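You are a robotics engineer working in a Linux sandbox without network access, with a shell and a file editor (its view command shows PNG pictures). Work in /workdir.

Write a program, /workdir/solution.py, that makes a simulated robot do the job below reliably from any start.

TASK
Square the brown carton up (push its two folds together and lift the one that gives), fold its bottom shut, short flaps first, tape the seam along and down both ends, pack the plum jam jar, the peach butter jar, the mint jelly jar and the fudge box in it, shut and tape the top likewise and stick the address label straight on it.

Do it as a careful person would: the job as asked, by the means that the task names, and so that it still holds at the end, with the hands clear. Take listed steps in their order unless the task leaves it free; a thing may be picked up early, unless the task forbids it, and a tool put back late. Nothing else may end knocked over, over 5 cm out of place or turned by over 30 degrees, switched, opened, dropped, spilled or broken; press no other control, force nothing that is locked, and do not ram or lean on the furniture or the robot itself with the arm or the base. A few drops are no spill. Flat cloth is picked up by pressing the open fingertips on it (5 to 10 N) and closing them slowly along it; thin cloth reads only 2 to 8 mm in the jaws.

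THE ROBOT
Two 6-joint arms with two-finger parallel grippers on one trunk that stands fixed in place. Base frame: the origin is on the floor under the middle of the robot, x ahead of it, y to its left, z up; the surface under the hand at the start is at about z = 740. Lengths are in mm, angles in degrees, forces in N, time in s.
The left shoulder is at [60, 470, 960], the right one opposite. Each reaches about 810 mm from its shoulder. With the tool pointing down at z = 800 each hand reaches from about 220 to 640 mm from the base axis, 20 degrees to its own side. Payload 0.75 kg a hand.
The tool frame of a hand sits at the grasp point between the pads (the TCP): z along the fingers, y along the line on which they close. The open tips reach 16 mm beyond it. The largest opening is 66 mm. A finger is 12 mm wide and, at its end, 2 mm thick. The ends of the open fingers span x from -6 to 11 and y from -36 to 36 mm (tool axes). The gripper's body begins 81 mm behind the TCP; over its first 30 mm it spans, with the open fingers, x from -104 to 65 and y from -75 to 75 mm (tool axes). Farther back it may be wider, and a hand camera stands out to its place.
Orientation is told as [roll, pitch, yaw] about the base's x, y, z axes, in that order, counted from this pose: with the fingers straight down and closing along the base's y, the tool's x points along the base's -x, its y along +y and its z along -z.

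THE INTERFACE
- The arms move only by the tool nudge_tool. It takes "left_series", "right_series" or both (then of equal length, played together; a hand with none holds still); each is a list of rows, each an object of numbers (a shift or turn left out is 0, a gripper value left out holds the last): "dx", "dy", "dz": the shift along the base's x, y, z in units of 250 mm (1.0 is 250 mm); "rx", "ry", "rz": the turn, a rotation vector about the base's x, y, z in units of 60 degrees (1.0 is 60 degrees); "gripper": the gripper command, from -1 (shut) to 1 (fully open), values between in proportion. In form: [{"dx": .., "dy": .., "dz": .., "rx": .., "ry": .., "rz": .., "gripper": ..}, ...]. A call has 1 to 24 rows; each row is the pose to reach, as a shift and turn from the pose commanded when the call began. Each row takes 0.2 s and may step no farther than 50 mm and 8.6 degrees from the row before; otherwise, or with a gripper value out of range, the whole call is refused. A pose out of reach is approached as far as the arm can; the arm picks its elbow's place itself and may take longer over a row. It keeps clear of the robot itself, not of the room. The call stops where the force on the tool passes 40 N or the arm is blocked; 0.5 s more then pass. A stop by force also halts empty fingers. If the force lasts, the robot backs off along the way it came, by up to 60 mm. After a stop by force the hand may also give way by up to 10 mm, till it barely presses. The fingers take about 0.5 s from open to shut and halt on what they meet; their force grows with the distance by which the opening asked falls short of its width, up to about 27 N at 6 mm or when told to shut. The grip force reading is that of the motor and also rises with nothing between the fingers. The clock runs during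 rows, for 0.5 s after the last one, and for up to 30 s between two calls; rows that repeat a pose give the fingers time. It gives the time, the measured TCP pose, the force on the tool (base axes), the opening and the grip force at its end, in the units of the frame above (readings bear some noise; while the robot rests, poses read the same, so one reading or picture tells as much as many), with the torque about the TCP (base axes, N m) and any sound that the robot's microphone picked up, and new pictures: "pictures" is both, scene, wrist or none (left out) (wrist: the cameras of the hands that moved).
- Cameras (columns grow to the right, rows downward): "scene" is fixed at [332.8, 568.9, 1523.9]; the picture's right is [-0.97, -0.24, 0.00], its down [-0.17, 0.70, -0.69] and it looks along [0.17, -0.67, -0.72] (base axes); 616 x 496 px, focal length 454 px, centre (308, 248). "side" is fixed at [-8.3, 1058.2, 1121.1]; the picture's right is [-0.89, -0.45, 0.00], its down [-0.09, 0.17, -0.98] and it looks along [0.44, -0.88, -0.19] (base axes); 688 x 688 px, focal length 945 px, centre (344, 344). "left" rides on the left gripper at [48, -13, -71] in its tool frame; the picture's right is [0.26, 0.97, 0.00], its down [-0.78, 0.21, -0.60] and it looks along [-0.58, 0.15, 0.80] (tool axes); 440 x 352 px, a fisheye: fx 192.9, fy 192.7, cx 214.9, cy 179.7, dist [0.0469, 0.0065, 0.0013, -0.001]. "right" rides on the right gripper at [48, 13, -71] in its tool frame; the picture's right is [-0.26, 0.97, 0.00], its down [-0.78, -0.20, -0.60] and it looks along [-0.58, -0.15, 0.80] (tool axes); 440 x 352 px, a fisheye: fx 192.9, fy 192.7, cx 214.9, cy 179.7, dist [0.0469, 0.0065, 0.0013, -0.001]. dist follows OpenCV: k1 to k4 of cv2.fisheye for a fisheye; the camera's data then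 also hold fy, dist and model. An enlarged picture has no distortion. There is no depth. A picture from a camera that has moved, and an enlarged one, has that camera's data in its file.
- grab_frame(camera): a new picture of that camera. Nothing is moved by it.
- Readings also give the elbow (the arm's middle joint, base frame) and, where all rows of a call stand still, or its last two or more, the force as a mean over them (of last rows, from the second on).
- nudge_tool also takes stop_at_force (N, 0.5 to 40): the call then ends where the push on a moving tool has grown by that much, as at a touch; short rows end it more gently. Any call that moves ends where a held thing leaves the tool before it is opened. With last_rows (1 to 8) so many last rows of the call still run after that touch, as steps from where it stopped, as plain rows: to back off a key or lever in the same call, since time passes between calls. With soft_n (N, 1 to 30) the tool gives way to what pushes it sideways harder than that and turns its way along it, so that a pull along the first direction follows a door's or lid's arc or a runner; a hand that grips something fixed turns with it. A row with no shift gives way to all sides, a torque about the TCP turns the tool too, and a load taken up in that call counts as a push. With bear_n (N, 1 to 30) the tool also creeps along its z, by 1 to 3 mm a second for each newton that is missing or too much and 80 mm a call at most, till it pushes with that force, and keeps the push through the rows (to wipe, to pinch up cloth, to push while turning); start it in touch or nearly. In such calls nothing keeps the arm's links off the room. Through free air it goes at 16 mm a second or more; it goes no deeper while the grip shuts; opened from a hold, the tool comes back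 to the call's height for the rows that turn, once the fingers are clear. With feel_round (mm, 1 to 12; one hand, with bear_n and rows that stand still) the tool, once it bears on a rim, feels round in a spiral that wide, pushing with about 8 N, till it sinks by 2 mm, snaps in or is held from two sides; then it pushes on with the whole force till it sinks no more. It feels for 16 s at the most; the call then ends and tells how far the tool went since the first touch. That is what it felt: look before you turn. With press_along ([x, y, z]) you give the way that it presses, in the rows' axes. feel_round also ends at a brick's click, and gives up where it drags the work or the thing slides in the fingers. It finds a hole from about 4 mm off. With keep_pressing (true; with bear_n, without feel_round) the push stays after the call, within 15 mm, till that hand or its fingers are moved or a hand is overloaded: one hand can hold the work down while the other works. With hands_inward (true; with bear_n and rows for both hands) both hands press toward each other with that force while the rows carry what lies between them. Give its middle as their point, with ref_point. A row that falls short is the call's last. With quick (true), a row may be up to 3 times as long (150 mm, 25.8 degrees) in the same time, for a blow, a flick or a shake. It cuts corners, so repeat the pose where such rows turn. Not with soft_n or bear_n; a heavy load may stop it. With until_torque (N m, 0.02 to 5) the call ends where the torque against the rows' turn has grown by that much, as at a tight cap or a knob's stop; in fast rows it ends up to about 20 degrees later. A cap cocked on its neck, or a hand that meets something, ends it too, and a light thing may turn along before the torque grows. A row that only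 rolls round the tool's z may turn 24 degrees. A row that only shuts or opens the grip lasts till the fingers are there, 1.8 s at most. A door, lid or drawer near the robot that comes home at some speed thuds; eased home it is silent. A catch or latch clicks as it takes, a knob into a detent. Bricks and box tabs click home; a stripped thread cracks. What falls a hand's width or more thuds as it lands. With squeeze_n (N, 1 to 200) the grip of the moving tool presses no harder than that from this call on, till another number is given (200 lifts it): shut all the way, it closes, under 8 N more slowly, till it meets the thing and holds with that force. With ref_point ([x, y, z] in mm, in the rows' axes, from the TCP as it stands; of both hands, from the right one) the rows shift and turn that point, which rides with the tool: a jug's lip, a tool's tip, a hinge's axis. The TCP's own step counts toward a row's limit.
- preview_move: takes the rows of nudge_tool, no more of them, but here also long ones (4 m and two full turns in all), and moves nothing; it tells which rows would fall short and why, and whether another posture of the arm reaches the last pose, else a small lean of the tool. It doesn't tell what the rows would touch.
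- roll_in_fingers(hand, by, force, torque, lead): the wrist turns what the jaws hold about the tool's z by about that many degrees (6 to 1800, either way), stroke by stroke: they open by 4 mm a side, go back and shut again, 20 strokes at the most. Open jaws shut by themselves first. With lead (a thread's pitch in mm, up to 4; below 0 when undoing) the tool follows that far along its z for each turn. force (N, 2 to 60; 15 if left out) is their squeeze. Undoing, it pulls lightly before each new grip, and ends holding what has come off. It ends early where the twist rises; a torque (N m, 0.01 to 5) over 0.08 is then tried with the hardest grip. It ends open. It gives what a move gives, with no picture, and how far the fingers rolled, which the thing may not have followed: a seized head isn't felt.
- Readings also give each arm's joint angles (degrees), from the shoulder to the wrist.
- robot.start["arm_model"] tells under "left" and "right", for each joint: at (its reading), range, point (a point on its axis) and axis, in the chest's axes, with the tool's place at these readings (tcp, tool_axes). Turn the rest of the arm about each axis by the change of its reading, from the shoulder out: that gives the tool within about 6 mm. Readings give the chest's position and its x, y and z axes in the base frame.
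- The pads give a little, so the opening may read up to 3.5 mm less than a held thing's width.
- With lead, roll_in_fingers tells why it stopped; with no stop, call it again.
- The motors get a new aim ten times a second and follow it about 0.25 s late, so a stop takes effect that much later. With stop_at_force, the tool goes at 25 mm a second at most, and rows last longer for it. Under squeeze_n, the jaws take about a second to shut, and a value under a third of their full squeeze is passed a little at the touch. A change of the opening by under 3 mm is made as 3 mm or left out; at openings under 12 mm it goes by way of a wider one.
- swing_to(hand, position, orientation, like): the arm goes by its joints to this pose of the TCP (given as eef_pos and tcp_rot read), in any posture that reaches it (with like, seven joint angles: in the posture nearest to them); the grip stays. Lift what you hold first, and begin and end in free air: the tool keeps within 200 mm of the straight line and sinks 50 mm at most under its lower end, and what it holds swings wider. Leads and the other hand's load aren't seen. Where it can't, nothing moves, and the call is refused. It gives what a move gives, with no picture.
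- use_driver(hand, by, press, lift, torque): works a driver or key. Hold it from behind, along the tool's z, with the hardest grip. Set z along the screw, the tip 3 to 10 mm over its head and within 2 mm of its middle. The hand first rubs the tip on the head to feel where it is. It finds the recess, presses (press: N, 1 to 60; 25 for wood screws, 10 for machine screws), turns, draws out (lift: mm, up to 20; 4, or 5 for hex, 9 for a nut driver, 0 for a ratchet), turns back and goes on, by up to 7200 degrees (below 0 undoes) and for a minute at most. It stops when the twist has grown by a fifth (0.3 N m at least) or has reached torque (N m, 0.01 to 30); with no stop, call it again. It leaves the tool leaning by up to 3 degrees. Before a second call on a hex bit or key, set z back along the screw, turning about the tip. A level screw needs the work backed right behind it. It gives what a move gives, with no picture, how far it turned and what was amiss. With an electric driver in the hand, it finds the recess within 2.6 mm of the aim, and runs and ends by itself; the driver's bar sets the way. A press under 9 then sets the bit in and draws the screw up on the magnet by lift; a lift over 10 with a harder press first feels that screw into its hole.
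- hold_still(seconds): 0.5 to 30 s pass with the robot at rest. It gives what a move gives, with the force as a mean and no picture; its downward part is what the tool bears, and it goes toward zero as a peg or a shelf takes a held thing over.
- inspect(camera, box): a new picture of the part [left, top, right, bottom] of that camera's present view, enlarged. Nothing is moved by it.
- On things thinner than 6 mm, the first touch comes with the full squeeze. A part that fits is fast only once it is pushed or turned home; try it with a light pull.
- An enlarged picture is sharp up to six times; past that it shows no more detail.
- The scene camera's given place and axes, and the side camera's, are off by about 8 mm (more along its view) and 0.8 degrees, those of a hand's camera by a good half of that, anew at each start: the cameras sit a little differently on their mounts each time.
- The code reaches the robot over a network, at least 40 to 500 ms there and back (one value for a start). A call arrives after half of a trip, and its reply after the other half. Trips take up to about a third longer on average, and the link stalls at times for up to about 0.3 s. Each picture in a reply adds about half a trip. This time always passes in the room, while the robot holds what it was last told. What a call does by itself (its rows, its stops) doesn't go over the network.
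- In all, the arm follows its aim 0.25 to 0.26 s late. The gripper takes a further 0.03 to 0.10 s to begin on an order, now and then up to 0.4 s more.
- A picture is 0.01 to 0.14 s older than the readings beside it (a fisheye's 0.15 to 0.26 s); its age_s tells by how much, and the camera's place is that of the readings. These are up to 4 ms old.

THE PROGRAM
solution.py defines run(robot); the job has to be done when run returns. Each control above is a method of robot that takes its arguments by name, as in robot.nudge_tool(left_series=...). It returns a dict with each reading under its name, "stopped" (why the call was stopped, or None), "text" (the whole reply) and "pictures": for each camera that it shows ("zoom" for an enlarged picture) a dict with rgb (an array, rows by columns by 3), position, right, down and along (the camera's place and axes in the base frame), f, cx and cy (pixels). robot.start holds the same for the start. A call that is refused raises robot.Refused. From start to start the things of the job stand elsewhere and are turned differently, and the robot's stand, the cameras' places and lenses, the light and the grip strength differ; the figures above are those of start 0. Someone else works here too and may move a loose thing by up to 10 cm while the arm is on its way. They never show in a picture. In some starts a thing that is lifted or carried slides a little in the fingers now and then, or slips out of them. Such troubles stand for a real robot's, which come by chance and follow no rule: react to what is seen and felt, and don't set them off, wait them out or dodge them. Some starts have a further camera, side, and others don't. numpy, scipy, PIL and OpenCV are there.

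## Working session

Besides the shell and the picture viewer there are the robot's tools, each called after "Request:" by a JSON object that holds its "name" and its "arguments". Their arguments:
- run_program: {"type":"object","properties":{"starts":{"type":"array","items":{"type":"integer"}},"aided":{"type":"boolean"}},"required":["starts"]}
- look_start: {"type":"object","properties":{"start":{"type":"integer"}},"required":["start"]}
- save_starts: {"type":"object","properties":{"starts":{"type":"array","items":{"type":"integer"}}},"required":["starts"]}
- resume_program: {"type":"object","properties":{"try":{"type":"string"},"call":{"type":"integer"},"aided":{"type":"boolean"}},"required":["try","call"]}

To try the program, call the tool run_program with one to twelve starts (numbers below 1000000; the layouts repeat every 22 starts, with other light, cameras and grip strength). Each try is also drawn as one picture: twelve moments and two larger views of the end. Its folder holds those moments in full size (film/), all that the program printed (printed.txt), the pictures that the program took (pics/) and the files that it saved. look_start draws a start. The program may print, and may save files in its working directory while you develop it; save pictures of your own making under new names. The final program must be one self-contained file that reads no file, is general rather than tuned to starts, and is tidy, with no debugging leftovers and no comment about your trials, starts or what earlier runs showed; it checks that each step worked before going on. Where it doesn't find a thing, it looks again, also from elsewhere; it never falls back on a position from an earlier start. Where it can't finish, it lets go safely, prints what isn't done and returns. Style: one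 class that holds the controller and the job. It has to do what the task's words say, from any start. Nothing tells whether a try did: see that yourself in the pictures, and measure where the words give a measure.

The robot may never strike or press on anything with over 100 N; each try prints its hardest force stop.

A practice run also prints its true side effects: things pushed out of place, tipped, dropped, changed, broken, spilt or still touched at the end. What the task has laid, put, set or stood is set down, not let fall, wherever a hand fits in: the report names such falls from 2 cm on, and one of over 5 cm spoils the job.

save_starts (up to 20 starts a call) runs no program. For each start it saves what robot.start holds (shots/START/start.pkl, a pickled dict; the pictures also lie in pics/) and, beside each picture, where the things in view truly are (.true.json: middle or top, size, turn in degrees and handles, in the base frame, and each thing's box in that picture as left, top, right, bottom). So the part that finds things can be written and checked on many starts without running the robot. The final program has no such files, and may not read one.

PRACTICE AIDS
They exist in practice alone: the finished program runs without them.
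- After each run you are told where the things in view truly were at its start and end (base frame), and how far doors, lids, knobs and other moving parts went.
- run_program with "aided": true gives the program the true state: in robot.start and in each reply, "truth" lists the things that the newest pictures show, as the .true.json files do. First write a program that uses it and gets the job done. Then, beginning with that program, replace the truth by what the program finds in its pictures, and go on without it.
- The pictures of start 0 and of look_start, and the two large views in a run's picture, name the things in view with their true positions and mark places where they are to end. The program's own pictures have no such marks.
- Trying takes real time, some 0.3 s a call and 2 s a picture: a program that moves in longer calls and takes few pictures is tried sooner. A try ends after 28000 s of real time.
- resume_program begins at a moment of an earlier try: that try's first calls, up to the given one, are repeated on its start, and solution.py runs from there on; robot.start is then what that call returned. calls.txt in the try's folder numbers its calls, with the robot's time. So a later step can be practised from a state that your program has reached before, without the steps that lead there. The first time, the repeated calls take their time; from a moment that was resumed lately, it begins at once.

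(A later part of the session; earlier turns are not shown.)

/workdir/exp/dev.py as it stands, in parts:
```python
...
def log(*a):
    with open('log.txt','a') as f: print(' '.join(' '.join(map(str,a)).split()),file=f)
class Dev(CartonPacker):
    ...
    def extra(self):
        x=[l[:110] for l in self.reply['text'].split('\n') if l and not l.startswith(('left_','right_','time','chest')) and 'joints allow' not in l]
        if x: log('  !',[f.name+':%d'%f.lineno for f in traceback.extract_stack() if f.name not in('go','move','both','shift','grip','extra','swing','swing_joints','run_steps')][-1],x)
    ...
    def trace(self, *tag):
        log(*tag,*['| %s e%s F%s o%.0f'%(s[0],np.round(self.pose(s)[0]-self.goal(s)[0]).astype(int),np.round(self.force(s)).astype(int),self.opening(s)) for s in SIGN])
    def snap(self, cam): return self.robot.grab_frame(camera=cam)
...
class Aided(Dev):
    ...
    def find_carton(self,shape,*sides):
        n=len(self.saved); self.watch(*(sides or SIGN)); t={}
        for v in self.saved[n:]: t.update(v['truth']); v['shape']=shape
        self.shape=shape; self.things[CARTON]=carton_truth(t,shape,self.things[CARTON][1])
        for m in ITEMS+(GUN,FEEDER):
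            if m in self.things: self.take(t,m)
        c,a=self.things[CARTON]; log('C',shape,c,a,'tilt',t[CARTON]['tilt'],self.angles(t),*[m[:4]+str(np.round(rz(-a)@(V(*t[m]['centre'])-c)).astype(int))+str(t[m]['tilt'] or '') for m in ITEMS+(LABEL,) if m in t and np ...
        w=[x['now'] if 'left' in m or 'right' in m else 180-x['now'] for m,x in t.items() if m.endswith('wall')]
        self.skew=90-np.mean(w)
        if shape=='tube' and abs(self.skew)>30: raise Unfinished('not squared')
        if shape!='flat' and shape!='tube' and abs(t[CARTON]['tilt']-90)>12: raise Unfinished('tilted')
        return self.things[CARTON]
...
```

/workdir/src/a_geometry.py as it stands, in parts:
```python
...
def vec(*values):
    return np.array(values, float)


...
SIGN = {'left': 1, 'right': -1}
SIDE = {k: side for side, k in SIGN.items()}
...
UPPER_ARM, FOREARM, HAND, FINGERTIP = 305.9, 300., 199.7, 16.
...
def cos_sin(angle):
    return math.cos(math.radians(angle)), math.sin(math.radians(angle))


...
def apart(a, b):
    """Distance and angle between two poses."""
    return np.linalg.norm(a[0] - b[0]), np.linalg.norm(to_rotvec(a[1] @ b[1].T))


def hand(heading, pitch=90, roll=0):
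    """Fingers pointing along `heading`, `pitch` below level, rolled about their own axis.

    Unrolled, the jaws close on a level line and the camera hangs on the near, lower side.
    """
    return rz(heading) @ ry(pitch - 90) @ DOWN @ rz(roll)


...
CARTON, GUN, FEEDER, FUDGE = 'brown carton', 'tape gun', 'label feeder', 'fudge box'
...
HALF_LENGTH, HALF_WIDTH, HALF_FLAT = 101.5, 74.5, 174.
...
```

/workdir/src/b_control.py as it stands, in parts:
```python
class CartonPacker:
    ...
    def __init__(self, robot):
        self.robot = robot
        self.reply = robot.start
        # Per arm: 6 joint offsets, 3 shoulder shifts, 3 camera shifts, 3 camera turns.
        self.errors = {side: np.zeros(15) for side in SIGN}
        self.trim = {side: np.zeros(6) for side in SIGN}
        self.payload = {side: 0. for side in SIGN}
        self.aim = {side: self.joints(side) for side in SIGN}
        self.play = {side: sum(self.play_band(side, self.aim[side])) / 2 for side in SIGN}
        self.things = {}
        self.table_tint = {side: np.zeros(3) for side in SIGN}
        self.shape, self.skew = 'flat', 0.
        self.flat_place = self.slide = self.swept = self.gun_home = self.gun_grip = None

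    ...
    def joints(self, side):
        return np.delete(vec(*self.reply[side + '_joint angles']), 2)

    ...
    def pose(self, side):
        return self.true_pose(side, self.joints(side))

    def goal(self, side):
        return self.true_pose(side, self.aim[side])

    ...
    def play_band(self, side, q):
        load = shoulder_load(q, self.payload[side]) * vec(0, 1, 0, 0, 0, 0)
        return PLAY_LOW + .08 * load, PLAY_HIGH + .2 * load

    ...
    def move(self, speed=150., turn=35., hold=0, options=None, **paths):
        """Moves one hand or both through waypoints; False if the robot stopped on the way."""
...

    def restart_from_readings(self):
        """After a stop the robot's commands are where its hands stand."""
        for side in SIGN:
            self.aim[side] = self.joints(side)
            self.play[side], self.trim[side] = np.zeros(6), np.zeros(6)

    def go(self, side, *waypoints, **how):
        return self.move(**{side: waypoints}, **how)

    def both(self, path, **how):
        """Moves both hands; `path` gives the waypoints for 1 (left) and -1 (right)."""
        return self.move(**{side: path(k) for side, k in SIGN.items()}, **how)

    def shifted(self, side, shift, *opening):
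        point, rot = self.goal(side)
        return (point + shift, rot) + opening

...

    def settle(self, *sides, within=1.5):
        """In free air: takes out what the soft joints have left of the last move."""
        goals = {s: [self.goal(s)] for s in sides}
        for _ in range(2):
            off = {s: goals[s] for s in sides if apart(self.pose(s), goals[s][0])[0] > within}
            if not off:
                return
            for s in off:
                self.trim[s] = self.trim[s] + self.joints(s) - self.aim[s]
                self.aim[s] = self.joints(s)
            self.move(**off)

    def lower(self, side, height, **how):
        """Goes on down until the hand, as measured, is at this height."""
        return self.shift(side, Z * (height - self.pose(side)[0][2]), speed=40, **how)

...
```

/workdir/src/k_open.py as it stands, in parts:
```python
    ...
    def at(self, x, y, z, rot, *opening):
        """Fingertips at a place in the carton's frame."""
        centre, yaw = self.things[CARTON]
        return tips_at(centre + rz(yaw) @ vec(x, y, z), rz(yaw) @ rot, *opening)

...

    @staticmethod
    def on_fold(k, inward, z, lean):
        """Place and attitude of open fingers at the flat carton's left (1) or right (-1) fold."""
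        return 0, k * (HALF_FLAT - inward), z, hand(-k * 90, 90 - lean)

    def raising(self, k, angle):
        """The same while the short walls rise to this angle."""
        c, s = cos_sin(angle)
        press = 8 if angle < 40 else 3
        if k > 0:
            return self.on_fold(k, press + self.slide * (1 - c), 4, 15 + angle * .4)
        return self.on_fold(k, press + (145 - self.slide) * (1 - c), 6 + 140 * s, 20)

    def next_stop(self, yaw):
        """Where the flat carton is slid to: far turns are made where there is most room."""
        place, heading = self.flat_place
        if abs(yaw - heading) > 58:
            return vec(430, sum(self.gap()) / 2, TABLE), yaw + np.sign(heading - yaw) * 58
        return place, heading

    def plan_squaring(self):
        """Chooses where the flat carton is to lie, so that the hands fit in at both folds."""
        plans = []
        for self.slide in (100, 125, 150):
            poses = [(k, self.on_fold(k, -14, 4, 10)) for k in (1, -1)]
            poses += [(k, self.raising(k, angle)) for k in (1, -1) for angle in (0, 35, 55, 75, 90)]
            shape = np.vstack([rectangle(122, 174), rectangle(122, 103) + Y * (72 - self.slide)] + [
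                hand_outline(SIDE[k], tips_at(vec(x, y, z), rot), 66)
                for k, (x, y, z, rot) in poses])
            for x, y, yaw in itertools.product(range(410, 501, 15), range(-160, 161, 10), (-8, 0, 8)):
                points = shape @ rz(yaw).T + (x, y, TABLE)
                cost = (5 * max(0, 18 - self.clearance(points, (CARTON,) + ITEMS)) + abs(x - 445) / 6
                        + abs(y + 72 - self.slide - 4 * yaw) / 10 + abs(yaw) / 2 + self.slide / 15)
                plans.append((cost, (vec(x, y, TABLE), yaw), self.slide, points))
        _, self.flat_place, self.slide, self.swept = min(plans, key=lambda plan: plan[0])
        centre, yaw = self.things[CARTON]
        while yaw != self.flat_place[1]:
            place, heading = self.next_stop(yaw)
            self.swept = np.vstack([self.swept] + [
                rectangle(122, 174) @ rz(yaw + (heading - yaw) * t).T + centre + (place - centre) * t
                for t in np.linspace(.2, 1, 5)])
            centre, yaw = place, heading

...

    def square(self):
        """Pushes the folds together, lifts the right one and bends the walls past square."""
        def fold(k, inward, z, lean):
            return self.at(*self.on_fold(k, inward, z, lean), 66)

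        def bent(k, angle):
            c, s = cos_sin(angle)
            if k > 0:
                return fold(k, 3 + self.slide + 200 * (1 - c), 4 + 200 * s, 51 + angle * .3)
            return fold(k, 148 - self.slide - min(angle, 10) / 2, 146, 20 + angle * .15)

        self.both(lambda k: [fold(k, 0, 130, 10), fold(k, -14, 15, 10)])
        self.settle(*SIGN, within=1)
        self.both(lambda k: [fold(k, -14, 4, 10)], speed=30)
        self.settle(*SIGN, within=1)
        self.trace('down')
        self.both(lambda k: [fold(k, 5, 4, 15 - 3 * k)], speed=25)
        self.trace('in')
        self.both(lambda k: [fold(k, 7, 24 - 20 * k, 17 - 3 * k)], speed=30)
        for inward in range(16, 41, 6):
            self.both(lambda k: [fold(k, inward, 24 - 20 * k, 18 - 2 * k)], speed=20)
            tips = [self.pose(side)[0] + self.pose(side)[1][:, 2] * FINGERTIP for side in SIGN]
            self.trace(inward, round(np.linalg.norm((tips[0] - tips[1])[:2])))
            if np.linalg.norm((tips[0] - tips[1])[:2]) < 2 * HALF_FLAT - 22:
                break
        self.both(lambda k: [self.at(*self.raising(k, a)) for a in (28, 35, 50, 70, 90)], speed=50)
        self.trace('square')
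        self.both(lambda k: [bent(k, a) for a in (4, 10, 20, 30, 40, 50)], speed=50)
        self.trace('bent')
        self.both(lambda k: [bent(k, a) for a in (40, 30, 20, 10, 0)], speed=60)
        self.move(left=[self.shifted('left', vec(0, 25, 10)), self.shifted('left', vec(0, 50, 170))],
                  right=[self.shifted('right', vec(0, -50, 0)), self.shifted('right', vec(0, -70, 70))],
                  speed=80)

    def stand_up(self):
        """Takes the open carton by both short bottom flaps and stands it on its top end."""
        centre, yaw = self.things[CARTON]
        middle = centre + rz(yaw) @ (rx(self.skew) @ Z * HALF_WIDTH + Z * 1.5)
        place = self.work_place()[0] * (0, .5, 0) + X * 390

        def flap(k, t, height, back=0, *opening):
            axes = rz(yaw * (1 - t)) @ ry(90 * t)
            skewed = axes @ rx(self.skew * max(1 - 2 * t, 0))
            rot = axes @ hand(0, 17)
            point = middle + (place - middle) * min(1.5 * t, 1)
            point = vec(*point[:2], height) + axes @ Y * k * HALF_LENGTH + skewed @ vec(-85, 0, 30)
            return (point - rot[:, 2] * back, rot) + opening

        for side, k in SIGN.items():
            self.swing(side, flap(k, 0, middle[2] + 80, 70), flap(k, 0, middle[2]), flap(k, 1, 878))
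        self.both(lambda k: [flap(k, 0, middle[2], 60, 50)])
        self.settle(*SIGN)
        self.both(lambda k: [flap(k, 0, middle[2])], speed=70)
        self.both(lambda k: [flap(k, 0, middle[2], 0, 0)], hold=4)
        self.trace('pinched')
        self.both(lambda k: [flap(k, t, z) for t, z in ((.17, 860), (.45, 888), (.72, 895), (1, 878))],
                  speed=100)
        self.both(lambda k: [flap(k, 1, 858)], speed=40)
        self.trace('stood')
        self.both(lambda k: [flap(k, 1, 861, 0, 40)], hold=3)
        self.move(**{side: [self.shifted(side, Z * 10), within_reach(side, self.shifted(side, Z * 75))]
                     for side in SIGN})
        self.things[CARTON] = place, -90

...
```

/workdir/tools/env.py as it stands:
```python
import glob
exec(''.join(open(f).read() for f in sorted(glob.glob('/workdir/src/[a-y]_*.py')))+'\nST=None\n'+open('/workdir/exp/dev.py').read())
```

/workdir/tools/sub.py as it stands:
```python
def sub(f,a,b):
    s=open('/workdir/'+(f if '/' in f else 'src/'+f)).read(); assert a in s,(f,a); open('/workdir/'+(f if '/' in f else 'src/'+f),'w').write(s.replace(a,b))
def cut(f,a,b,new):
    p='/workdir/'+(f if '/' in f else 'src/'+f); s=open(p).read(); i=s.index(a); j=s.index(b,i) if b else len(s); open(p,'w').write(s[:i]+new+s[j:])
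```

```bash
cd /workdir && cat > /tmp/e.py <<'EOF'
exec(open('/workdir/tools/sub.py').read())
cut('b_control.py','    def restart_from_readings','    def go(','''    def restart_from_readings(self):
        """At the start, and after a stop, the robot holds its hands where they stand."""
        self.aim = {side: self.joints(side) for side in SIGN}
        self.play = {side: sum(self.play_band(side, self.aim[side])) / 2 for side in SIGN}
        self.trim = {side: np.zeros(6) for side in SIGN}

''')
sub('b_control.py','''        self.trim = {side: np.zeros(6) for side in SIGN}
        self.payload = {side: 0. for side in SIGN}
        self.aim = {side: self.joints(side) for side in SIGN}
        self.play = {side: sum(self.play_band(side, self.aim[side])) / 2 for side in SIGN}
''','''        self.payload = {side: 0. for side in SIGN}
        self.restart_from_readings()
''')
cut('b_control.py','    def settle(','    def lower(','''    def retrim(self, side, trim):
        self.aim[side] = self.aim[side] + trim - self.trim[side]
        self.trim[side] = trim

    def settle(self, *sides, within=1.5):
        """In free air: takes out what the soft joints have left of a move. False if blocked."""
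        goals, trims = {s: self.goal(s) for s in sides}, dict(self.trim)
        misses = dict.fromkeys(sides, math.inf)
        for attempt in range(3):
            before, misses = misses, {s: apart(self.pose(s), goals[s])[0] for s in sides}
            blocked = [s for s in sides if misses[s] > max(5, .85 * before[s])]
            off = blocked or [s for s in sides if misses[s] > within and attempt < 2]
            if not off:
                break
            for s in off:
                self.retrim(s, trims[s] if blocked else self.trim[s] + self.joints(s) - self.aim[s])
            if not self.move(**{s: [goals[s]] for s in off}) or blocked:
                self.trace('! blocked', off)
                return False
        return True

    def tips(self, side):
        point, rot = self.pose(side)
        return point + rot[:, 2] * FINGERTIP

''')
cut('k_open.py','    @staticmethod\n    def on_fold','    def next_stop','''    @staticmethod
    def on_fold(k, inward, z, lean):
        """Place and attitude of open fingers at the flat carton's left (1) or right (-1) fold."""
        return 0, k * (HALF_FLAT - inward), z + 8 * cos_sin(lean)[1], hand(-k * 90, 90 - lean)

    def raising(self, k, angle):
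        """The same while the short walls rise to this angle."""
        c, s = cos_sin(angle)
        press = 8 if angle < 40 else 3
        if k > 0:
            return self.on_fold(k, press + self.slide * (1 - c), 2, max(4, angle - 39))
        return self.on_fold(k, press + (145 - self.slide) * (1 - c), 3 + 140 * s, 20)

''')
sub('k_open.py',"self.on_fold(k, -14, 4, 10)) for k in (1, -1)]","self.on_fold(k, -18, 2, 7 - 3 * k)) for k in (1, -1)]")
cut('k_open.py','    def square(','    def stand_up','''    def square(self):
        """Pushes the folds together, lifts the right one and bends the walls past square."""
        floor = {1: 0, -1: 0}

        def fold(k, inward, z, lean=None):
            return self.at(*self.on_fold(k, inward, z + floor[k], lean or 7 - 3 * k), 66)

        def bent(k, angle):
            c, s = cos_sin(angle)
            if k > 0:
                return fold(k, 3 + self.slide + 200 * (1 - c), 200 * s - 2, 51 + angle * .3)
            return fold(k, 148 - self.slide - min(angle, 10) / 2, 143, 20 + angle * .15)

        def excess(k, z):
            return self.pose(SIDE[k])[0][2] - fold(k, 0, z)[0][2]

        def span():
            return np.linalg.norm((self.tips('left') - self.tips('right'))[:2])

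        self.both(lambda k: [fold(k, 0, 130), fold(k, -18, 20)])
        self.settle(*SIGN)
        self.both(lambda k: [fold(k, -18, -6)], speed=30)
        floor = {k: excess(k, 0) for k in SIDE}
        self.trace('floor', vec(*floor.values()))
        self.both(lambda k: [fold(k, -22, 14), fold(k, -15, 2.5)], speed=30)
        self.settle(*SIGN, within=1)
        wanted = {k: floor[k] + 2.5 for k in SIDE}
        for inward in (-9, -3, 4):
            self.both(lambda k: [fold(k, inward, 2.5)], speed=25)
            errors = {k: excess(k, wanted[k] - floor[k]) for k in SIDE}
            floor = {k: floor[k] - errors[k] * .7 for k in SIDE}
            self.trace(inward, round(span()), vec(*errors.values()))
        self.both(lambda k: [fold(k, 8, 22.5 - 20 * k, 12 - 8 * k)], speed=30)
        self.trace('lifted', round(span()))
        for inward in range(16, 41, 6):
            self.both(lambda k: [fold(k, inward, 22.5 - 20 * k, 12 - 8 * k)], speed=20)
            self.trace(inward, round(span()))
            if span() < 2 * HALF_FLAT - 16:
                break
        self.both(lambda k: [self.at(*self.raising(k, a)) for a in (28, 35, 43, 55, 70, 90)], speed=50)
        self.trace('square')
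        self.both(lambda k: [bent(k, a) for a in (4, 10, 20, 30, 40, 50)], speed=50)
        self.trace('bent')
        self.both(lambda k: [bent(k, a) for a in (40, 30, 20, 10, 0)], speed=60)
        self.move(left=[self.shifted('left', vec(0, 25, 10)), self.shifted('left', vec(0, 50, 170))],
                  right=[self.shifted('right', vec(0, -50, 0)), self.shifted('right', vec(0, -70, 70))],
                  speed=80)

''')
sub('exp/dev.py',"and 'joints allow' not in l]","and 'joints allow' not in l and 'stops so far' not in l]")
sub('exp/dev.py',"        self.shape=shape; self.things[CARTON]=carton_truth","""        for cam in self.cams:
            if CARTON not in t: self.snap(cam); t={**self.fresh,**t}
        if CARTON not in t: log('! no truth'); self.shape=shape; return self.things[CARTON]
        for v in self.saved[n:]: v['all']=t
        self.shape=shape; self.things[CARTON]=carton_truth""")
EOF
python3 /tmp/e.py && ./mk Aided && python3 tools/dry.py 2 2>&1 | tail -12; cat tools/dry.py | head -30
```

```text
2 gap 518 (array([410.,  40., 740.]), -8) 125; stand_up/l:platform; stand_up/r:platform; awkward fudg; aside fudge box [ 600. -400.  ; label -70
# kinematic dry run of the whole job on a layout: ideal robot, ideal world
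import sys,os; sys.path.insert(0,'/workdir/tools')
exec(open('/workdir/tools/env.py').read()); from summ import truth
os.chdir('/tmp')
class Dry(Aided):
    def __init__(s,n):
        s.truth={}; s.fresh={}; s.saved=[]; s.cams={}
        for m in range(n%22,40,22): s.truth.update(truth(m))
        s.truth.setdefault('red tape gun',dict(centre=[439,s.truth[CARTON]['centre'][1]-345,769],yaw=6))
        if FEEDER not in s.truth: s.truth[FEEDER]=dict(centre=[420,s.truth[CARTON]['centre'][1]+298,777],yaw=-90)
        f=s.truth[FEEDER]; s.truth[LABEL]=dict(centre=V(*f['centre'][:2],815)+rz(f['yaw']+90)@V(-26,0,0),yaw=f['yaw'])
        s.reply={'stopped':None,'text':'','time':0}
        for a in SIGN: s.reply.update({a+'_joint angles':np.insert(TOUR[-1],2,0),a+'_opening':50,a+'_contact_force':[0]*3,a+'_wrist_torque':[0]*3})
        r=s.reply; CartonPacker.__init__(s,type('R',(),dict(start=r))()); s.notes=[]; s.nflat=0
    def where(s): return [f.name for f in traceback.extract_stack() if f.name not in('go','move','both','shift','grip','swing','swing_joints','where','check','roll','settle','lower')][-1]
    def check(s,a,q,extra=''):
        w=[]
        if joint_room(q)<2: w.append('limit%d'%np.argmin(np.minimum(q-JOINT_LOW,JOINT_HIGH-q)))
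        if abs(q[4])<8: w.append('singular')
        if shoulder_load(q,s.payload[a])>13: w.append('load')
        p,R=forward(a,q); wr=p-R[:,2]*HAND
        if np.linalg.norm(wr-SHOULDER[a])>602: w.append('far')
        o=hand_outline(a,(p,R),30)
        if ((o[:,0]<190)&(o[:,2]<845)).any(): w.append('platform')
        if np.linalg.norm((wr-SHOULDER[a])[:2])<150 and s.where()!='survey': w.append('base')
        for n in (GUN,FEEDER)+ITEMS:
            if n in s.things and not (n==GUN and (s.payload[a]>.3 or 'gun' in s.where())) and not (n in ITEMS and s.where() in('pick','put_in','set_aside','let_go')) and not (n==FEEDER and s.where()=='take_label'):
                c=s.clearance(o,[m for m in s.things if m!=n])
                if c<0: w.append('hit '+n[:5]+' L%d'%[f.lineno for f in traceback.extract_stack() if f.name==s.where()][-1])
        for x in w:
```

```bash
cd /workdir && cat > /tmp/e.py <<'EOF'
exec(open('/workdir/tools/sub.py').read())
sub('k_open.py','"""The same while the short walls rise to this angle."""','"""How far in, how high and how leant they are while the short walls rise to this angle."""')
sub('k_open.py','return self.on_fold(k, press + self.slide * (1 - c), 2, max(4, angle - 39))','return press + self.slide * (1 - c), 2, max(4, angle - 39)')
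sub('k_open.py','return self.on_fold(k, press + (145 - self.slide) * (1 - c), 3 + 140 * s, 20)','return press + (145 - self.slide) * (1 - c), 3 + 140 * s, 20')
sub('k_open.py','poses += [(k, self.raising(k, angle)) for k in (1, -1) for angle in (0, 35, 55, 75, 90)]','poses += [(k, self.on_fold(k, *self.raising(k, angle)))\n                      for k in (1, -1) for angle in (0, 35, 55, 75, 90)]')
sub('k_open.py','[self.at(*self.raising(k, a)) for a in (28','[fold(k, *self.raising(k, a)) for a in (28')
EOF
python3 /tmp/e.py && ./mk Aided
```

```text
(no output)
```

Request:
{"name": "run_program", "arguments": {"starts": [0,5,14,2], "aided": true}}

```text
start 0: the program ran to its end; ended at 570 s after 335 calls; force stops 9, the hardest at 48 N; side effects: parcel peach on the floor; parcel is still touched; picture: runs/066_start0/film.png
truly, at the start (base frame, mm): brown carton middle [447.0, 60.0, 742.0], turned -79.0 degrees; plum jam jar middle [674.0, 227.0, 773.0], turned -86.0 degrees; brown carton inside top [406.0, 53.0, 816.0], turned -79.0 degrees; peach butter jar middle [618.0, 63.0, 773.0], turned -141.0 degrees; mint jelly jar middle [595.0, -428.0, 773.0], turned 21.0 degrees; fudge box middle [455.0, -438.0, 760.0], turned -142.0 degrees; address label middle [457.0, 285.0, 815.0], turned -54.0 degrees; brown carton left bottom flap middle [362.0, 72.0, 748.0], turned to 0.0 degrees (shut 90.0, open 0.0); brown carton front bottom flap middle [363.0, 44.0, 742.0], turned to 0.0 degrees (shut 90.0, open 0.0); brown carton back bottom flap middle [391.0, -98.0, 751.0], turned to 0.0 degrees (shut 90.0, open 0.0); brown carton left wall middle [442.0, 88.0, 748.0], turned to 2.0 degrees (shut 90.0, open 0.0); red tape gun middle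 [439.0, -263.0, 769.0], turned 6.0 degrees; brown carton back wall middle [474.0, -82.0, 751.0], turned to 178.0 degrees (shut 90.0, open 0.0); brown carton left top flap middle [522.0, 103.0, 748.0], turned to 0.0 degrees (shut 90.0, open 0.0); label feeder middle [479.0, 301.0, 777.0], turned -54.0 degrees; brown carton front top flap middle [531.0, 76.0, 742.0], turned to 0.0 degrees (shut 90.0, open 0.0)
truly, at the end (base frame, mm): brown carton middle [174.0, -81.0, 843.0], turned -90.0 degrees; plum jam jar middle [293.0, -233.0, 773.0], turned 173.0 degrees; brown carton inside top [236.0, -81.0, 901.0], turned -90.0 degrees; peach butter jar middle [425.0, 92.0, 26.0], turned 89.0 degrees; mint jelly jar middle [595.0, -428.0, 773.0], turned 21.0 degrees; fudge box middle [455.0, -438.0, 760.0], turned -142.0 degrees; address label middle [457.0, 285.0, 815.0], turned -54.0 degrees; brown carton right bottom flap middle [237.0, -149.0, 902.0], turned to 91.2 degrees (shut 90.0, open 0.0); brown carton right wall middle [246.0, -186.0, 860.0], turned to 87.3 degrees (shut 90.0, open 0.0); brown carton back bottom flap middle [273.0, -88.0, 938.0], turned to 53.7 degrees (shut 90.0, open 0.0); brown carton front bottom flap middle [164.0, -81.0, 927.0], turned to 15.2 degrees (shut 90.0, open 0.0); brown carton left wall middle [246.0, 17.0, 860.0], turned to 87.3 degrees (shut 90.0, open 0.0); brown carton left bottom flap middle [234.0, -20.0, 903.0], turned to 90.0 degrees (shut 90.0, open 0.0); brown carton back wall middle [318.0, -88.0, 877.0], turned to 92.7 degrees (shut 90.0, open 0.0); brown carton right top flap middle [264.0, -186.0, 781.0], turned to -0.1 degrees (shut 90.0, open 0.0); brown carton left top flap middle [265.0, 16.0, 781.0], turned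 to 1.5 degrees (shut 90.0, open 0.0)
truly, parts that move: brown carton left bottom flap turns from 90 (shut) to 0 (open) degrees: 0 at the start, -0.6 to 161 on the way, 90 at the end; brown carton front bottom flap turns from 90 (shut) to 0 (open) degrees: 0 at the start, -1.4 to 90.3 on the way, 15.2 at the end; brown carton back bottom flap turns from 90 (shut) to 0 (open) degrees: 0 at the start, 0 to 90.7 on the way, 53.7 at the end; brown carton left wall turns from 90 (shut) to 0 (open) degrees: 2 at the start, 2 to 135 on the way, 87.3 at the end; brown carton back wall turns from 90 (shut) to 0 (open) degrees: 178 at the start, 45 to 178 on the way, 92.7 at the end; brown carton left top flap turns from 90 (shut) to 0 (open) degrees: 0 at the start, 0 to 1.5 on the way, 1.5 at the end; brown carton front top flap turns from 90 (shut) to 0 (open) degrees: 0 at the start, -2.8 to 19 on the way, 4.2 at the end; brown carton back top flap turns from 90 (shut) to 0 (open) degrees: 0 at the start, -1.2 to 11.5 on the way, 5.2 at the end
FAILED in pack Unfinished('tilted')

start 5: the program ran to its end; ended at 179 s after 143 calls; force stops 4, the hardest at 41 N; side effects: none; picture: runs/066_start5/film.png
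truly, at the start (base frame, mm): brown carton middle [465.0, 182.0, 742.0], turned -90.0 degrees; plum jam jar middle [648.0, 325.0, 773.0], turned -102.0 degrees; brown carton inside top [423.0, 182.0, 816.0], turned -90.0 degrees; peach butter jar middle [493.0, 345.0, 773.0], turned -11.0 degrees; mint jelly jar middle [650.0, -309.0, 773.0], turned -155.0 degrees; fudge box middle [527.0, -335.0, 760.0], turned -108.0 degrees; address label middle [415.0, 480.0, 815.0], turned -90.0 degrees; brown carton right bottom flap middle [384.0, 10.0, 744.0], turned to -0.0 degrees (shut 90.0, open 0.0); brown carton back bottom flap middle [380.0, 38.0, 751.0], turned to 0.0 degrees (shut 90.0, open 0.0); label feeder middle [441.0, 480.0, 777.0], turned -90.0 degrees; red tape gun middle [489.0, -163.0, 769.0], turned 6.0 degrees; brown carton back wall middle [465.0, 38.0, 751.0], turned to 178.0 degrees (shut 90.0, open 0.0); brown carton left wall middle [465.0, 210.0, 748.0], turned to 2.0 degrees (shut 90.0, open 0.0); brown carton left bottom flap middle [384.0, 210.0, 748.0], turned to 0.0 degrees (shut 90.0, open 0.0); brown carton left top flap middle [546.0, 210.0, 748.0], turned to 0.0 degrees (shut 90.0, open 0.0); brown carton back top flap middle [550.0, 38.0, 751.0], turned to 0.0 degrees (shut 90.0, open 0.0)
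truly, at the end (base frame, mm): brown carton middle [435.0, 122.0, 757.0], turned -88.0 degrees; plum jam jar middle [648.0, 325.0, 773.0], turned -102.0 degrees; brown carton inside top [390.0, 130.0, 830.0], turned -88.0 degrees; peach butter jar middle [596.0, 452.0, 773.0], turned 34.0 degrees; mint jelly jar middle [650.0, -309.0, 773.0], turned -155.0 degrees; fudge box middle [527.0, -335.0, 760.0], turned -108.0 degrees; address label middle [415.0, 480.0, 815.0], turned -90.0 degrees; brown carton right bottom flap middle [360.0, -52.0, 782.0], turned to -0.2 degrees (shut 90.0, open 0.0); brown carton back bottom flap middle [355.0, -24.0, 784.0], turned to 0.1 degrees (shut 90.0, open 0.0); brown carton left bottom flap middle [352.0, 147.0, 758.0], turned to -1.1 degrees (shut 90.0, open 0.0); brown carton back wall middle [440.0, -20.0, 787.0], turned to 178.0 degrees (shut 90.0, open 0.0); brown carton front bottom flap middle [350.0, 118.0, 756.0], turned to 1.3 degrees (shut 90.0, open 0.0); brown carton left wall middle [434.0, 150.0, 760.0], turned to 2.0 degrees (shut 90.0, open 0.0); red tape gun middle [489.0, -164.0, 769.0], turned 6.0 degrees; brown carton back top flap middle [525.0, -17.0, 789.0], turned to 0.0 degrees (shut 90.0, open 0.0); label feeder middle [441.0, 480.0, 777.0], turned -90.0 degrees
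truly, parts that move: brown carton right bottom flap turns from 90 (shut) to 0 (open) degrees: -0 at the start, -0.2 to -0 on the way, -0.2 at the end; brown carton back bottom flap turns from 90 (shut) to 0 (open) degrees: 0 at the start, 0 to 0.1 on the way, 0.1 at the end; brown carton back wall turns from 90 (shut) to 0 (open) degrees: 178 at the start, 178 to 178 on the way, 178 at the end; brown carton left wall turns from 90 (shut) to 0 (open) degrees: 2 at the start, 2 to 2 on the way, 2 at the end; brown carton left bottom flap turns from 90 (shut) to 0 (open) degrees: 0 at the start, -1.1 to 0 on the way, -1.1 at the end; brown carton left top flap turns from 90 (shut) to 0 (open) degrees: 0 at the start, 0 to 0.1 on the way, 0.1 at the end; brown carton back top flap turns from 90 (shut) to 0 (open) degrees: 0 at the start, 0 to 0 on the way, 0 at the end; brown carton front bottom flap turns from 90 (shut) to 0 (open) degrees: 0 at the start, 0 to 1.3 on the way, 1.3 at the end
FAILED in open Unfinished('not squared')

start 14: the program ran to its end; ended at 279 s after 218 calls; force stops 2, the hardest at 42 N; side effects: none; picture: runs/066_start14/film.png
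truly, at the start (base frame, mm): brown carton middle [386.0, 21.0, 742.0], turned 20.0 degrees; plum jam jar middle [642.0, 171.0, 773.0], turned -117.0 degrees; brown carton inside top [400.0, -19.0, 816.0], turned 20.0 degrees; peach butter jar middle [588.0, 284.0, 773.0], turned 141.0 degrees; mint jelly jar middle [664.0, -423.0, 773.0], turned -89.0 degrees; fudge box middle [474.0, -163.0, 760.0], turned 59.0 degrees; address label middle [354.0, 247.0, 815.0], turned -72.0 degrees; brown carton left bottom flap middle [387.0, -65.0, 748.0], turned to 0.0 degrees (shut 90.0, open 0.0); brown carton left wall middle [360.0, 11.0, 748.0], turned to 2.0 degrees (shut 90.0, open 0.0); brown carton front bottom flap middle [415.0, -59.0, 742.0], turned to 0.0 degrees (shut 90.0, open 0.0); brown carton left top flap middle [332.0, 88.0, 748.0], turned to 0.0 degrees (shut 90.0, open 0.0); brown carton front top flap middle [357.0, 101.0, 742.0], turned to 0.0 degrees (shut 90.0, open 0.0); red tape gun middle [439.0, -313.0, 769.0], turned 6.0 degrees; brown carton back bottom flap middle [551.0, -10.0, 751.0], turned to 0.0 degrees (shut 90.0, open 0.0); brown carton back wall middle [522.0, 70.0, 751.0], turned to 178.0 degrees (shut 90.0, open 0.0)
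truly, at the end (base frame, mm): brown carton middle [540.0, 28.0, 742.0], turned -94.0 degrees; plum jam jar middle [599.0, 403.0, 773.0], turned -117.0 degrees; brown carton inside top [498.0, 31.0, 816.0], turned -94.0 degrees; peach butter jar middle [588.0, 284.0, 773.0], turned 141.0 degrees; mint jelly jar middle [664.0, -423.0, 773.0], turned -89.0 degrees; fudge box middle [597.0, -520.0, 760.0], turned 15.0 degrees; address label middle [354.0, 247.0, 815.0], turned -72.0 degrees; label feeder middle [379.0, 255.0, 777.0], turned -72.0 degrees; brown carton back bottom flap middle [447.0, -90.0, 820.0], turned to 0.5 degrees (shut 90.0, open 0.0); brown carton right bottom flap middle [448.0, -129.0, 779.0], turned to -0.0 degrees (shut 90.0, open 0.0); red tape gun middle [438.0, -315.0, 769.0], turned 6.0 degrees; brown carton left bottom flap middle [461.0, 72.0, 783.0], turned to 0.0 degrees (shut 90.0, open 0.0); brown carton back wall middle [531.0, -96.0, 821.0], turned to 148.9 degrees (shut 90.0, open 0.0); brown carton front bottom flap middle [455.0, 34.0, 742.0], turned to 0.2 degrees (shut 90.0, open 0.0); brown carton left wall middle [542.0, 67.0, 783.0], turned to 31.1 degrees (shut 90.0, open 0.0); brown carton back top flap middle [616.0, -101.0, 820.0], turned to 0.4 degrees (shut 90.0, open 0.0)
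truly, parts that move: brown carton left bottom flap turns from 90 (shut) to 0 (open) degrees: 0 at the start, 0 to 0 on the way, 0 at the end; brown carton left wall turns from 90 (shut) to 0 (open) degrees: 2 at the start, 2 to 43.6 on the way, 31.1 at the end; brown carton front bottom flap turns from 90 (shut) to 0 (open) degrees: 0 at the start, 0 to 0.2 on the way, 0.2 at the end; brown carton left top flap turns from 90 (shut) to 0 (open) degrees: 0 at the start, 0 to 0.4 on the way, 0.2 at the end; brown carton front top flap turns from 90 (shut) to 0 (open) degrees: 0 at the start, 0 to 0.6 on the way, 0.6 at the end; brown carton back bottom flap turns from 90 (shut) to 0 (open) degrees: 0 at the start, 0 to 0.5 on the way, 0.5 at the end; brown carton back wall turns from 90 (shut) to 0 (open) degrees: 178 at the start, 136.4 to 178 on the way, 148.9 at the end; brown carton back top flap turns from 90 (shut) to 0 (open) degrees: 0 at the start, 0 to 0.6 on the way, 0.4 at the end
FAILED in open Unfinished('not squared')

start 2: the program ran to its end; ended at 164 s after 127 calls; force stops 2, the hardest at 40 N; side effects: none; picture: runs/066_start2/film.png
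truly, at the start (base frame, mm): brown carton middle [465.0, 82.0, 742.0], turned -90.0 degrees; plum jam jar middle [665.0, 209.0, 773.0], turned -21.0 degrees; brown carton inside top [423.0, 82.0, 816.0], turned -90.0 degrees; peach butter jar middle [664.0, 446.0, 773.0], turned -117.0 degrees; mint jelly jar middle [583.0, -393.0, 773.0], turned -55.0 degrees; fudge box middle [712.0, -365.0, 760.0], turned 94.0 degrees; address label middle [415.0, 380.0, 815.0], turned -90.0 degrees; brown carton left bottom flap middle [384.0, 110.0, 748.0], turned to 0.0 degrees (shut 90.0, open 0.0); label feeder middle [441.0, 380.0, 777.0], turned -90.0 degrees; brown carton left wall middle [465.0, 110.0, 748.0], turned to 2.0 degrees (shut 90.0, open 0.0); brown carton front bottom flap middle [380.0, 82.0, 742.0], turned to 0.0 degrees (shut 90.0, open 0.0); brown carton left top flap middle [546.0, 110.0, 748.0], turned to 0.0 degrees (shut 90.0, open 0.0); brown carton front top flap middle [550.0, 82.0, 742.0], turned to 0.0 degrees (shut 90.0, open 0.0); brown carton back bottom flap middle [380.0, -62.0, 751.0], turned to 0.0 degrees (shut 90.0, open 0.0); brown carton back wall middle [465.0, -62.0, 751.0], turned to 178.0 degrees (shut 90.0, open 0.0); brown carton right bottom flap middle [384.0, -90.0, 744.0], turned to -0.0 degrees (shut 90.0, open 0.0)
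truly, at the end (base frame, mm): brown carton middle [413.0, -1.0, 742.0], turned -86.0 degrees; plum jam jar middle [665.0, 209.0, 773.0], turned -21.0 degrees; brown carton inside top [371.0, -5.0, 816.0], turned -86.0 degrees; peach butter jar middle [664.0, 446.0, 773.0], turned -117.0 degrees; mint jelly jar middle [583.0, -393.0, 773.0], turned -55.0 degrees; fudge box middle [712.0, -365.0, 760.0], turned 94.0 degrees; address label middle [415.0, 380.0, 815.0], turned -90.0 degrees; brown carton back bottom flap middle [339.0, -152.0, 751.0], turned to 0.1 degrees (shut 90.0, open 0.0); brown carton back wall middle [424.0, -146.0, 751.0], turned to 178.0 degrees (shut 90.0, open 0.0); brown carton left bottom flap middle [330.0, 20.0, 748.0], turned to 0.0 degrees (shut 90.0, open 0.0); label feeder middle [441.0, 380.0, 777.0], turned -90.0 degrees; brown carton front bottom flap middle [328.0, -8.0, 742.0], turned to 0.0 degrees (shut 90.0, open 0.0); brown carton left wall middle [411.0, 26.0, 748.0], turned to 2.0 degrees (shut 90.0, open 0.0); brown carton back top flap middle [509.0, -139.0, 751.0], turned to 0.1 degrees (shut 90.0, open 0.0); brown carton right top flap middle [507.0, -167.0, 744.0], turned to -0.1 degrees (shut 90.0, open 0.0); red tape gun middle [492.0, -295.0, 769.0], turned -7.0 degrees
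truly, parts that move: brown carton left bottom flap turns from 90 (shut) to 0 (open) degrees: 0 at the start, 0 to 0 on the way, 0 at the end; brown carton left wall turns from 90 (shut) to 0 (open) degrees: 2 at the start, 2 to 14.8 on the way, 2 at the end; brown carton front bottom flap turns from 90 (shut) to 0 (open) degrees: 0 at the start, 0 to 0 on the way, 0 at the end; brown carton left top flap turns from 90 (shut) to 0 (open) degrees: 0 at the start, 0 to 0.3 on the way, 0.3 at the end; brown carton front top flap turns from 90 (shut) to 0 (open) degrees: 0 at the start, 0 to 0.1 on the way, 0 at the end; brown carton back bottom flap turns from 90 (shut) to 0 (open) degrees: 0 at the start, 0 to 0.1 on the way, 0.1 at the end; brown carton back wall turns from 90 (shut) to 0 (open) degrees: 178 at the start, 165.2 to 178 on the way, 178 at the end; brown carton right bottom flap turns from 90 (shut) to 0 (open) degrees: -0 at the start, -0 to -0 on the way, -0 at the end
FAILED in open Unfinished('not squared')
```

```bash
cd /workdir; for s in 5 2 14; do echo "#### $s"; ./lg 66 $s open | grep -v '^raise\|^Traceback\|Unfin' | cut -c1-150; done
```

```text
#### 5
== open 114
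C flat [465. 110. 740.] 0.0 tilt 0 bbf=0 bw=178 fbf=0 lbf=0 ltf=0 lw=2 rbf=-0 rw=2
dragged | l e[14 -5 15] F[8 0 7] o0 | r e[13 -1 16] F[9 5 6] o0
C flat [413. 117. 740.] 0.0 tilt 0 bbf=0 bw=178 fbf=0 ftf=0 lbf=0 ltf=0 lw=2 rbf=0
floor [2.5 2.2] | l e[1 1 8] F[-13 6 26] o65 | r e[2 1 8] F[-12 -13 16] o64
-9 367 [-0. -0.7] | l e[-1 2 0] F[-3 2 1] o66 | r e[0 1 -1] F[-4 -4 2] o66
-3 354 [-1.1 0.1] | l e[-1 1 -1] F[-4 2 2] o66 | r e[0 0 0] F[-4 -6 1] o66
4 351 [-0.5 -1.3] | l e[1 6 -1] F[-4 8 3] o66 | r e[2 -5 -2] F[-7 -13 5] o66
lifted 348 | l e[2 8 -2] F[-4 10 2] o66 | r e[3 -8 -7] F[5 -1 -2] o66
16 349 | l e[3 15 -2] F[-6 17 7] o66 | r e[6 -16 -9] F[-6 -21 1] o66
22 349 | l e[5 22 -2] F[-7 24 8] o66 | r e[9 -22 -11] F[-6 -25 2] o66
28 349 | l e[7 28 -2] F[-8 28 9] o66 | r e[12 -28 -15] F[-6 -31 3] o66
34 349 | l e[9 34 -2] F[-10 34 13] o66 | r e[15 -34 -17] F[-8 -37 2] o66
! square:729 ['stopped in row 2 (right hand): the force on the tool passed its limit at 40 N (the readings are from after the']
40 350 | l e[0 0 0] F[1 1 1] o66 | r e[0 0 0] F[3 2 -1] o66
! square:733 ['stopped in row 14 (left hand): the force on the tool passed its limit at 40 N (the readings are from after the']
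square | l e[0 0 0] F[0 0 0] o66 | r e[0 0 0] F[1 -1 2] o66
! square:735 ['stopped in row 6 (left hand): the force on the tool passed its limit at 41 N (the readings are from after the ']
bent | l e[0 0 0] F[2 -1 5] o66 | r e[0 0 0] F[1 -3 0] o66
! square:737 ['stopped in row 10 (left hand): the force on the tool passed its limit at 40 N (the readings are from after the']
C tube [435. 122. 740.] 2.0 tilt 8 bbf=0.1 btf=0 bw=178 fbf=1.3 lbf=-1.1 lw=2 rbf=-0.2
#### 2
== open 90
C flat [465. 10. 740.] 0.0 tilt 0 bbf=0 bw=178 fbf=0 lbf=0 ltf=0 lw=2 rbf=-0 rtf=-0 rw=2
dragged | l e[10 -2 14] F[8 -3 6] o0 | r e[12 0 14] F[8 0 5] o0
C flat [412.3 30. 740. ] 1.0 tilt 0 bbf=0 bw=178 fbf=0 ftf=0 lbf=0 ltf=0 lw=2
floor [0.8 -0.4] | l e[-2 0 7] F[-11 9 22] o66 | r e[-1 1 6] F[-7 -7 12] o65
-9 365 [0.6 0.3] | l e[0 0 1] F[-3 3 1] o66 | r e[0 1 0] F[-2 -1 1] o66
-3 355 [0.5 -0.1] | l e[1 1 1] F[-3 4 1] o66 | r e[0 0 0] F[-4 -3 1] o66
4 351 [-1.2 0.4] | l e[1 6 0] F[-5 9 4] o66 | r e[2 -5 1] F[-5 -9 4] o66
lifted 349 | l e[3 9 -1] F[-5 11 3] o66 | r e[3 -7 -4] F[4 -3 -1] o66
16 349 | l e[5 17 -1] F[-7 18 6] o66 | r e[6 -15 -6] F[-4 -19 2] o66
22 348 | l e[7 22 -1] F[-8 24 9] o66 | r e[9 -21 -6] F[-4 -21 3] o66
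28 346 | l e[8 27 -1] F[-9 28 11] o66 | r e[12 -26 -6] F[-4 -26 5] o66
! square:729 ['stopped in row 2 (left hand): the force on the tool passed its limit at 40 N (the readings are from after the ']
34 349 | l e[0 0 0] F[-3 3 1] o66 | r e[0 0 0] F[3 -1 0] o66
! square:729 ['stopped in row 10 (left hand): the force on the tool passed its limit at 40 N (the readings are from after the']
40 350 | l e[0 0 0] F[-1 2 2] o66 | r e[0 0 0] F[2 0 0] o66
square | l e[3 5 0] F[-1 3 5] o66 | r e[-3 1 -3] F[-4 -3 -1] o66
bent | l e[-1 2 -5] F[0 0 -2] o66 | r e[-4 0 -4] F[3 4 0] o66
C tube [413. -1. 740.] 4.0 tilt 0 bbf=0.1 btf=0.1 bw=178 fbf=0 lbf=0 lw=2 rtf=-0.1
#### 14
== open 135
C flat [453.7 45.6 740. ] 110.0 tilt 0 btf=0 bw=178 fbf=0 ftf=0 lbf=0 ltf=0 lw=2 rtf=-0
dragged | l e[5 -4 16] F[-10 10 14] o0 | r e[13 -1 16] F[8 3 6] o0
C flat [448.1 -38.4 740. ] 71.0 tilt 0 bbf=0.5 btf=0.5 bw=178 fbf=0 ftf=0 lbf=0 ltf=0 lw=2
dragged | l e[4 -3 15] F[-9 10 14] o0 | r e[16 1 17] F[8 1 6] o0
C flat [449.3 -40.7 740. ] 34.0 tilt 0 bbf=0.5 bw=178 fbf=0 ftf=-0 lbf=0 ltf=0.4 lw=2
dragged | l e[2 -4 14] F[-12 7 13] o0 | r e[8 0 16] F[-9 -11 17] o0
C flat [496.2 1.1 740. ] -3.0 tilt 0 bbf=0.4 bw=178 fbf=0 lbf=0 ltf=0.3 lw=2 rtf=0
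dragged | l e[1 -4 14] F[-12 8 13] o0 | r e[6 4 16] F[7 2 6] o0
C flat [499. 0.2 740. ] -4.0 tilt 0 bbf=0.4 btf=0.4 bw=178 fbf=0 lbf=0 lw=2 rtf=0
dragged | l e[1 -6 14] F[-10 8 12] o0 | r e[7 2 16] F[7 3 6] o0
C flat [500.5 -0.6 740. ] -6.0 tilt 0 bbf=0.4 btf=0.4 bw=178 fbf=0 lbf=0 lw=2 rtf=0
floor [1.7 1.7] | l e[0 0 8] F[-9 4 11] o65 | r e[1 1 8] F[-9 -7 12] o66
-9 366 [0.1 0. ] | l e[-1 0 0] F[-6 3 2] o66 | r e[0 0 0] F[-5 -2 1] o66
-3 356 [-0.4 -0.1] | l e[0 0 0] F[-6 4 1] o66 | r e[0 -2 0] F[-4 -4 2] o66
4 352 [-0.6 -0.8] | l e[3 4 -1] F[-7 8 2] o66 | r e[1 -7 -1] F[-7 -7 3] o66
lifted 348 | l e[3 8 -2] F[-6 8 1] o66 | r e[0 -7 -5] F[5 -2 -2] o66
16 348 | l e[7 17 -2] F[-7 16 2] o66 | r e[5 -14 -4] F[-7 -13 2] o66
22 348 | l e[11 23 -2] F[-8 19 3] o66 | r e[7 -20 -7] F[-6 -18 2] o66
28 349 | l e[13 29 -2] F[-8 23 4] o66 | r e[8 -26 -8] F[-7 -20 2] o66
34 349 | l e[17 35 -2] F[-8 26 5] o66 | r e[12 -32 -9] F[-8 -25 3] o66
40 349 | l e[20 41 -3] F[-8 30 7] o66 | r e[13 -38 -10] F[-8 -29 4] o66
! square:733 ['stopped in row 17 (left hand): the force on the tool passed its limit at 42 N (the readings are from after the']
square | l e[0 0 0] F[-1 0 6] o66 | r e[0 0 0] F[5 0 1] o66
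! square:735 ['stopped in row 9 (left hand): the force on the tool passed its limit at 41 N (the readings are from after the ']
bent | l e[0 0 0] F[1 1 4] o66 | r e[0 0 0] F[3 0 1] o66
! square:737 ['stopped in row 13 (left hand): the arm was blocked (hand on something outside); the commanded pose is now the ']
C tube [540. 28. 740.] -4.0 tilt 0 bbf=0.5 btf=0.4 bw=148.9 fbf=0.2 lbf=0 lw=31.1 rbf=-0
```

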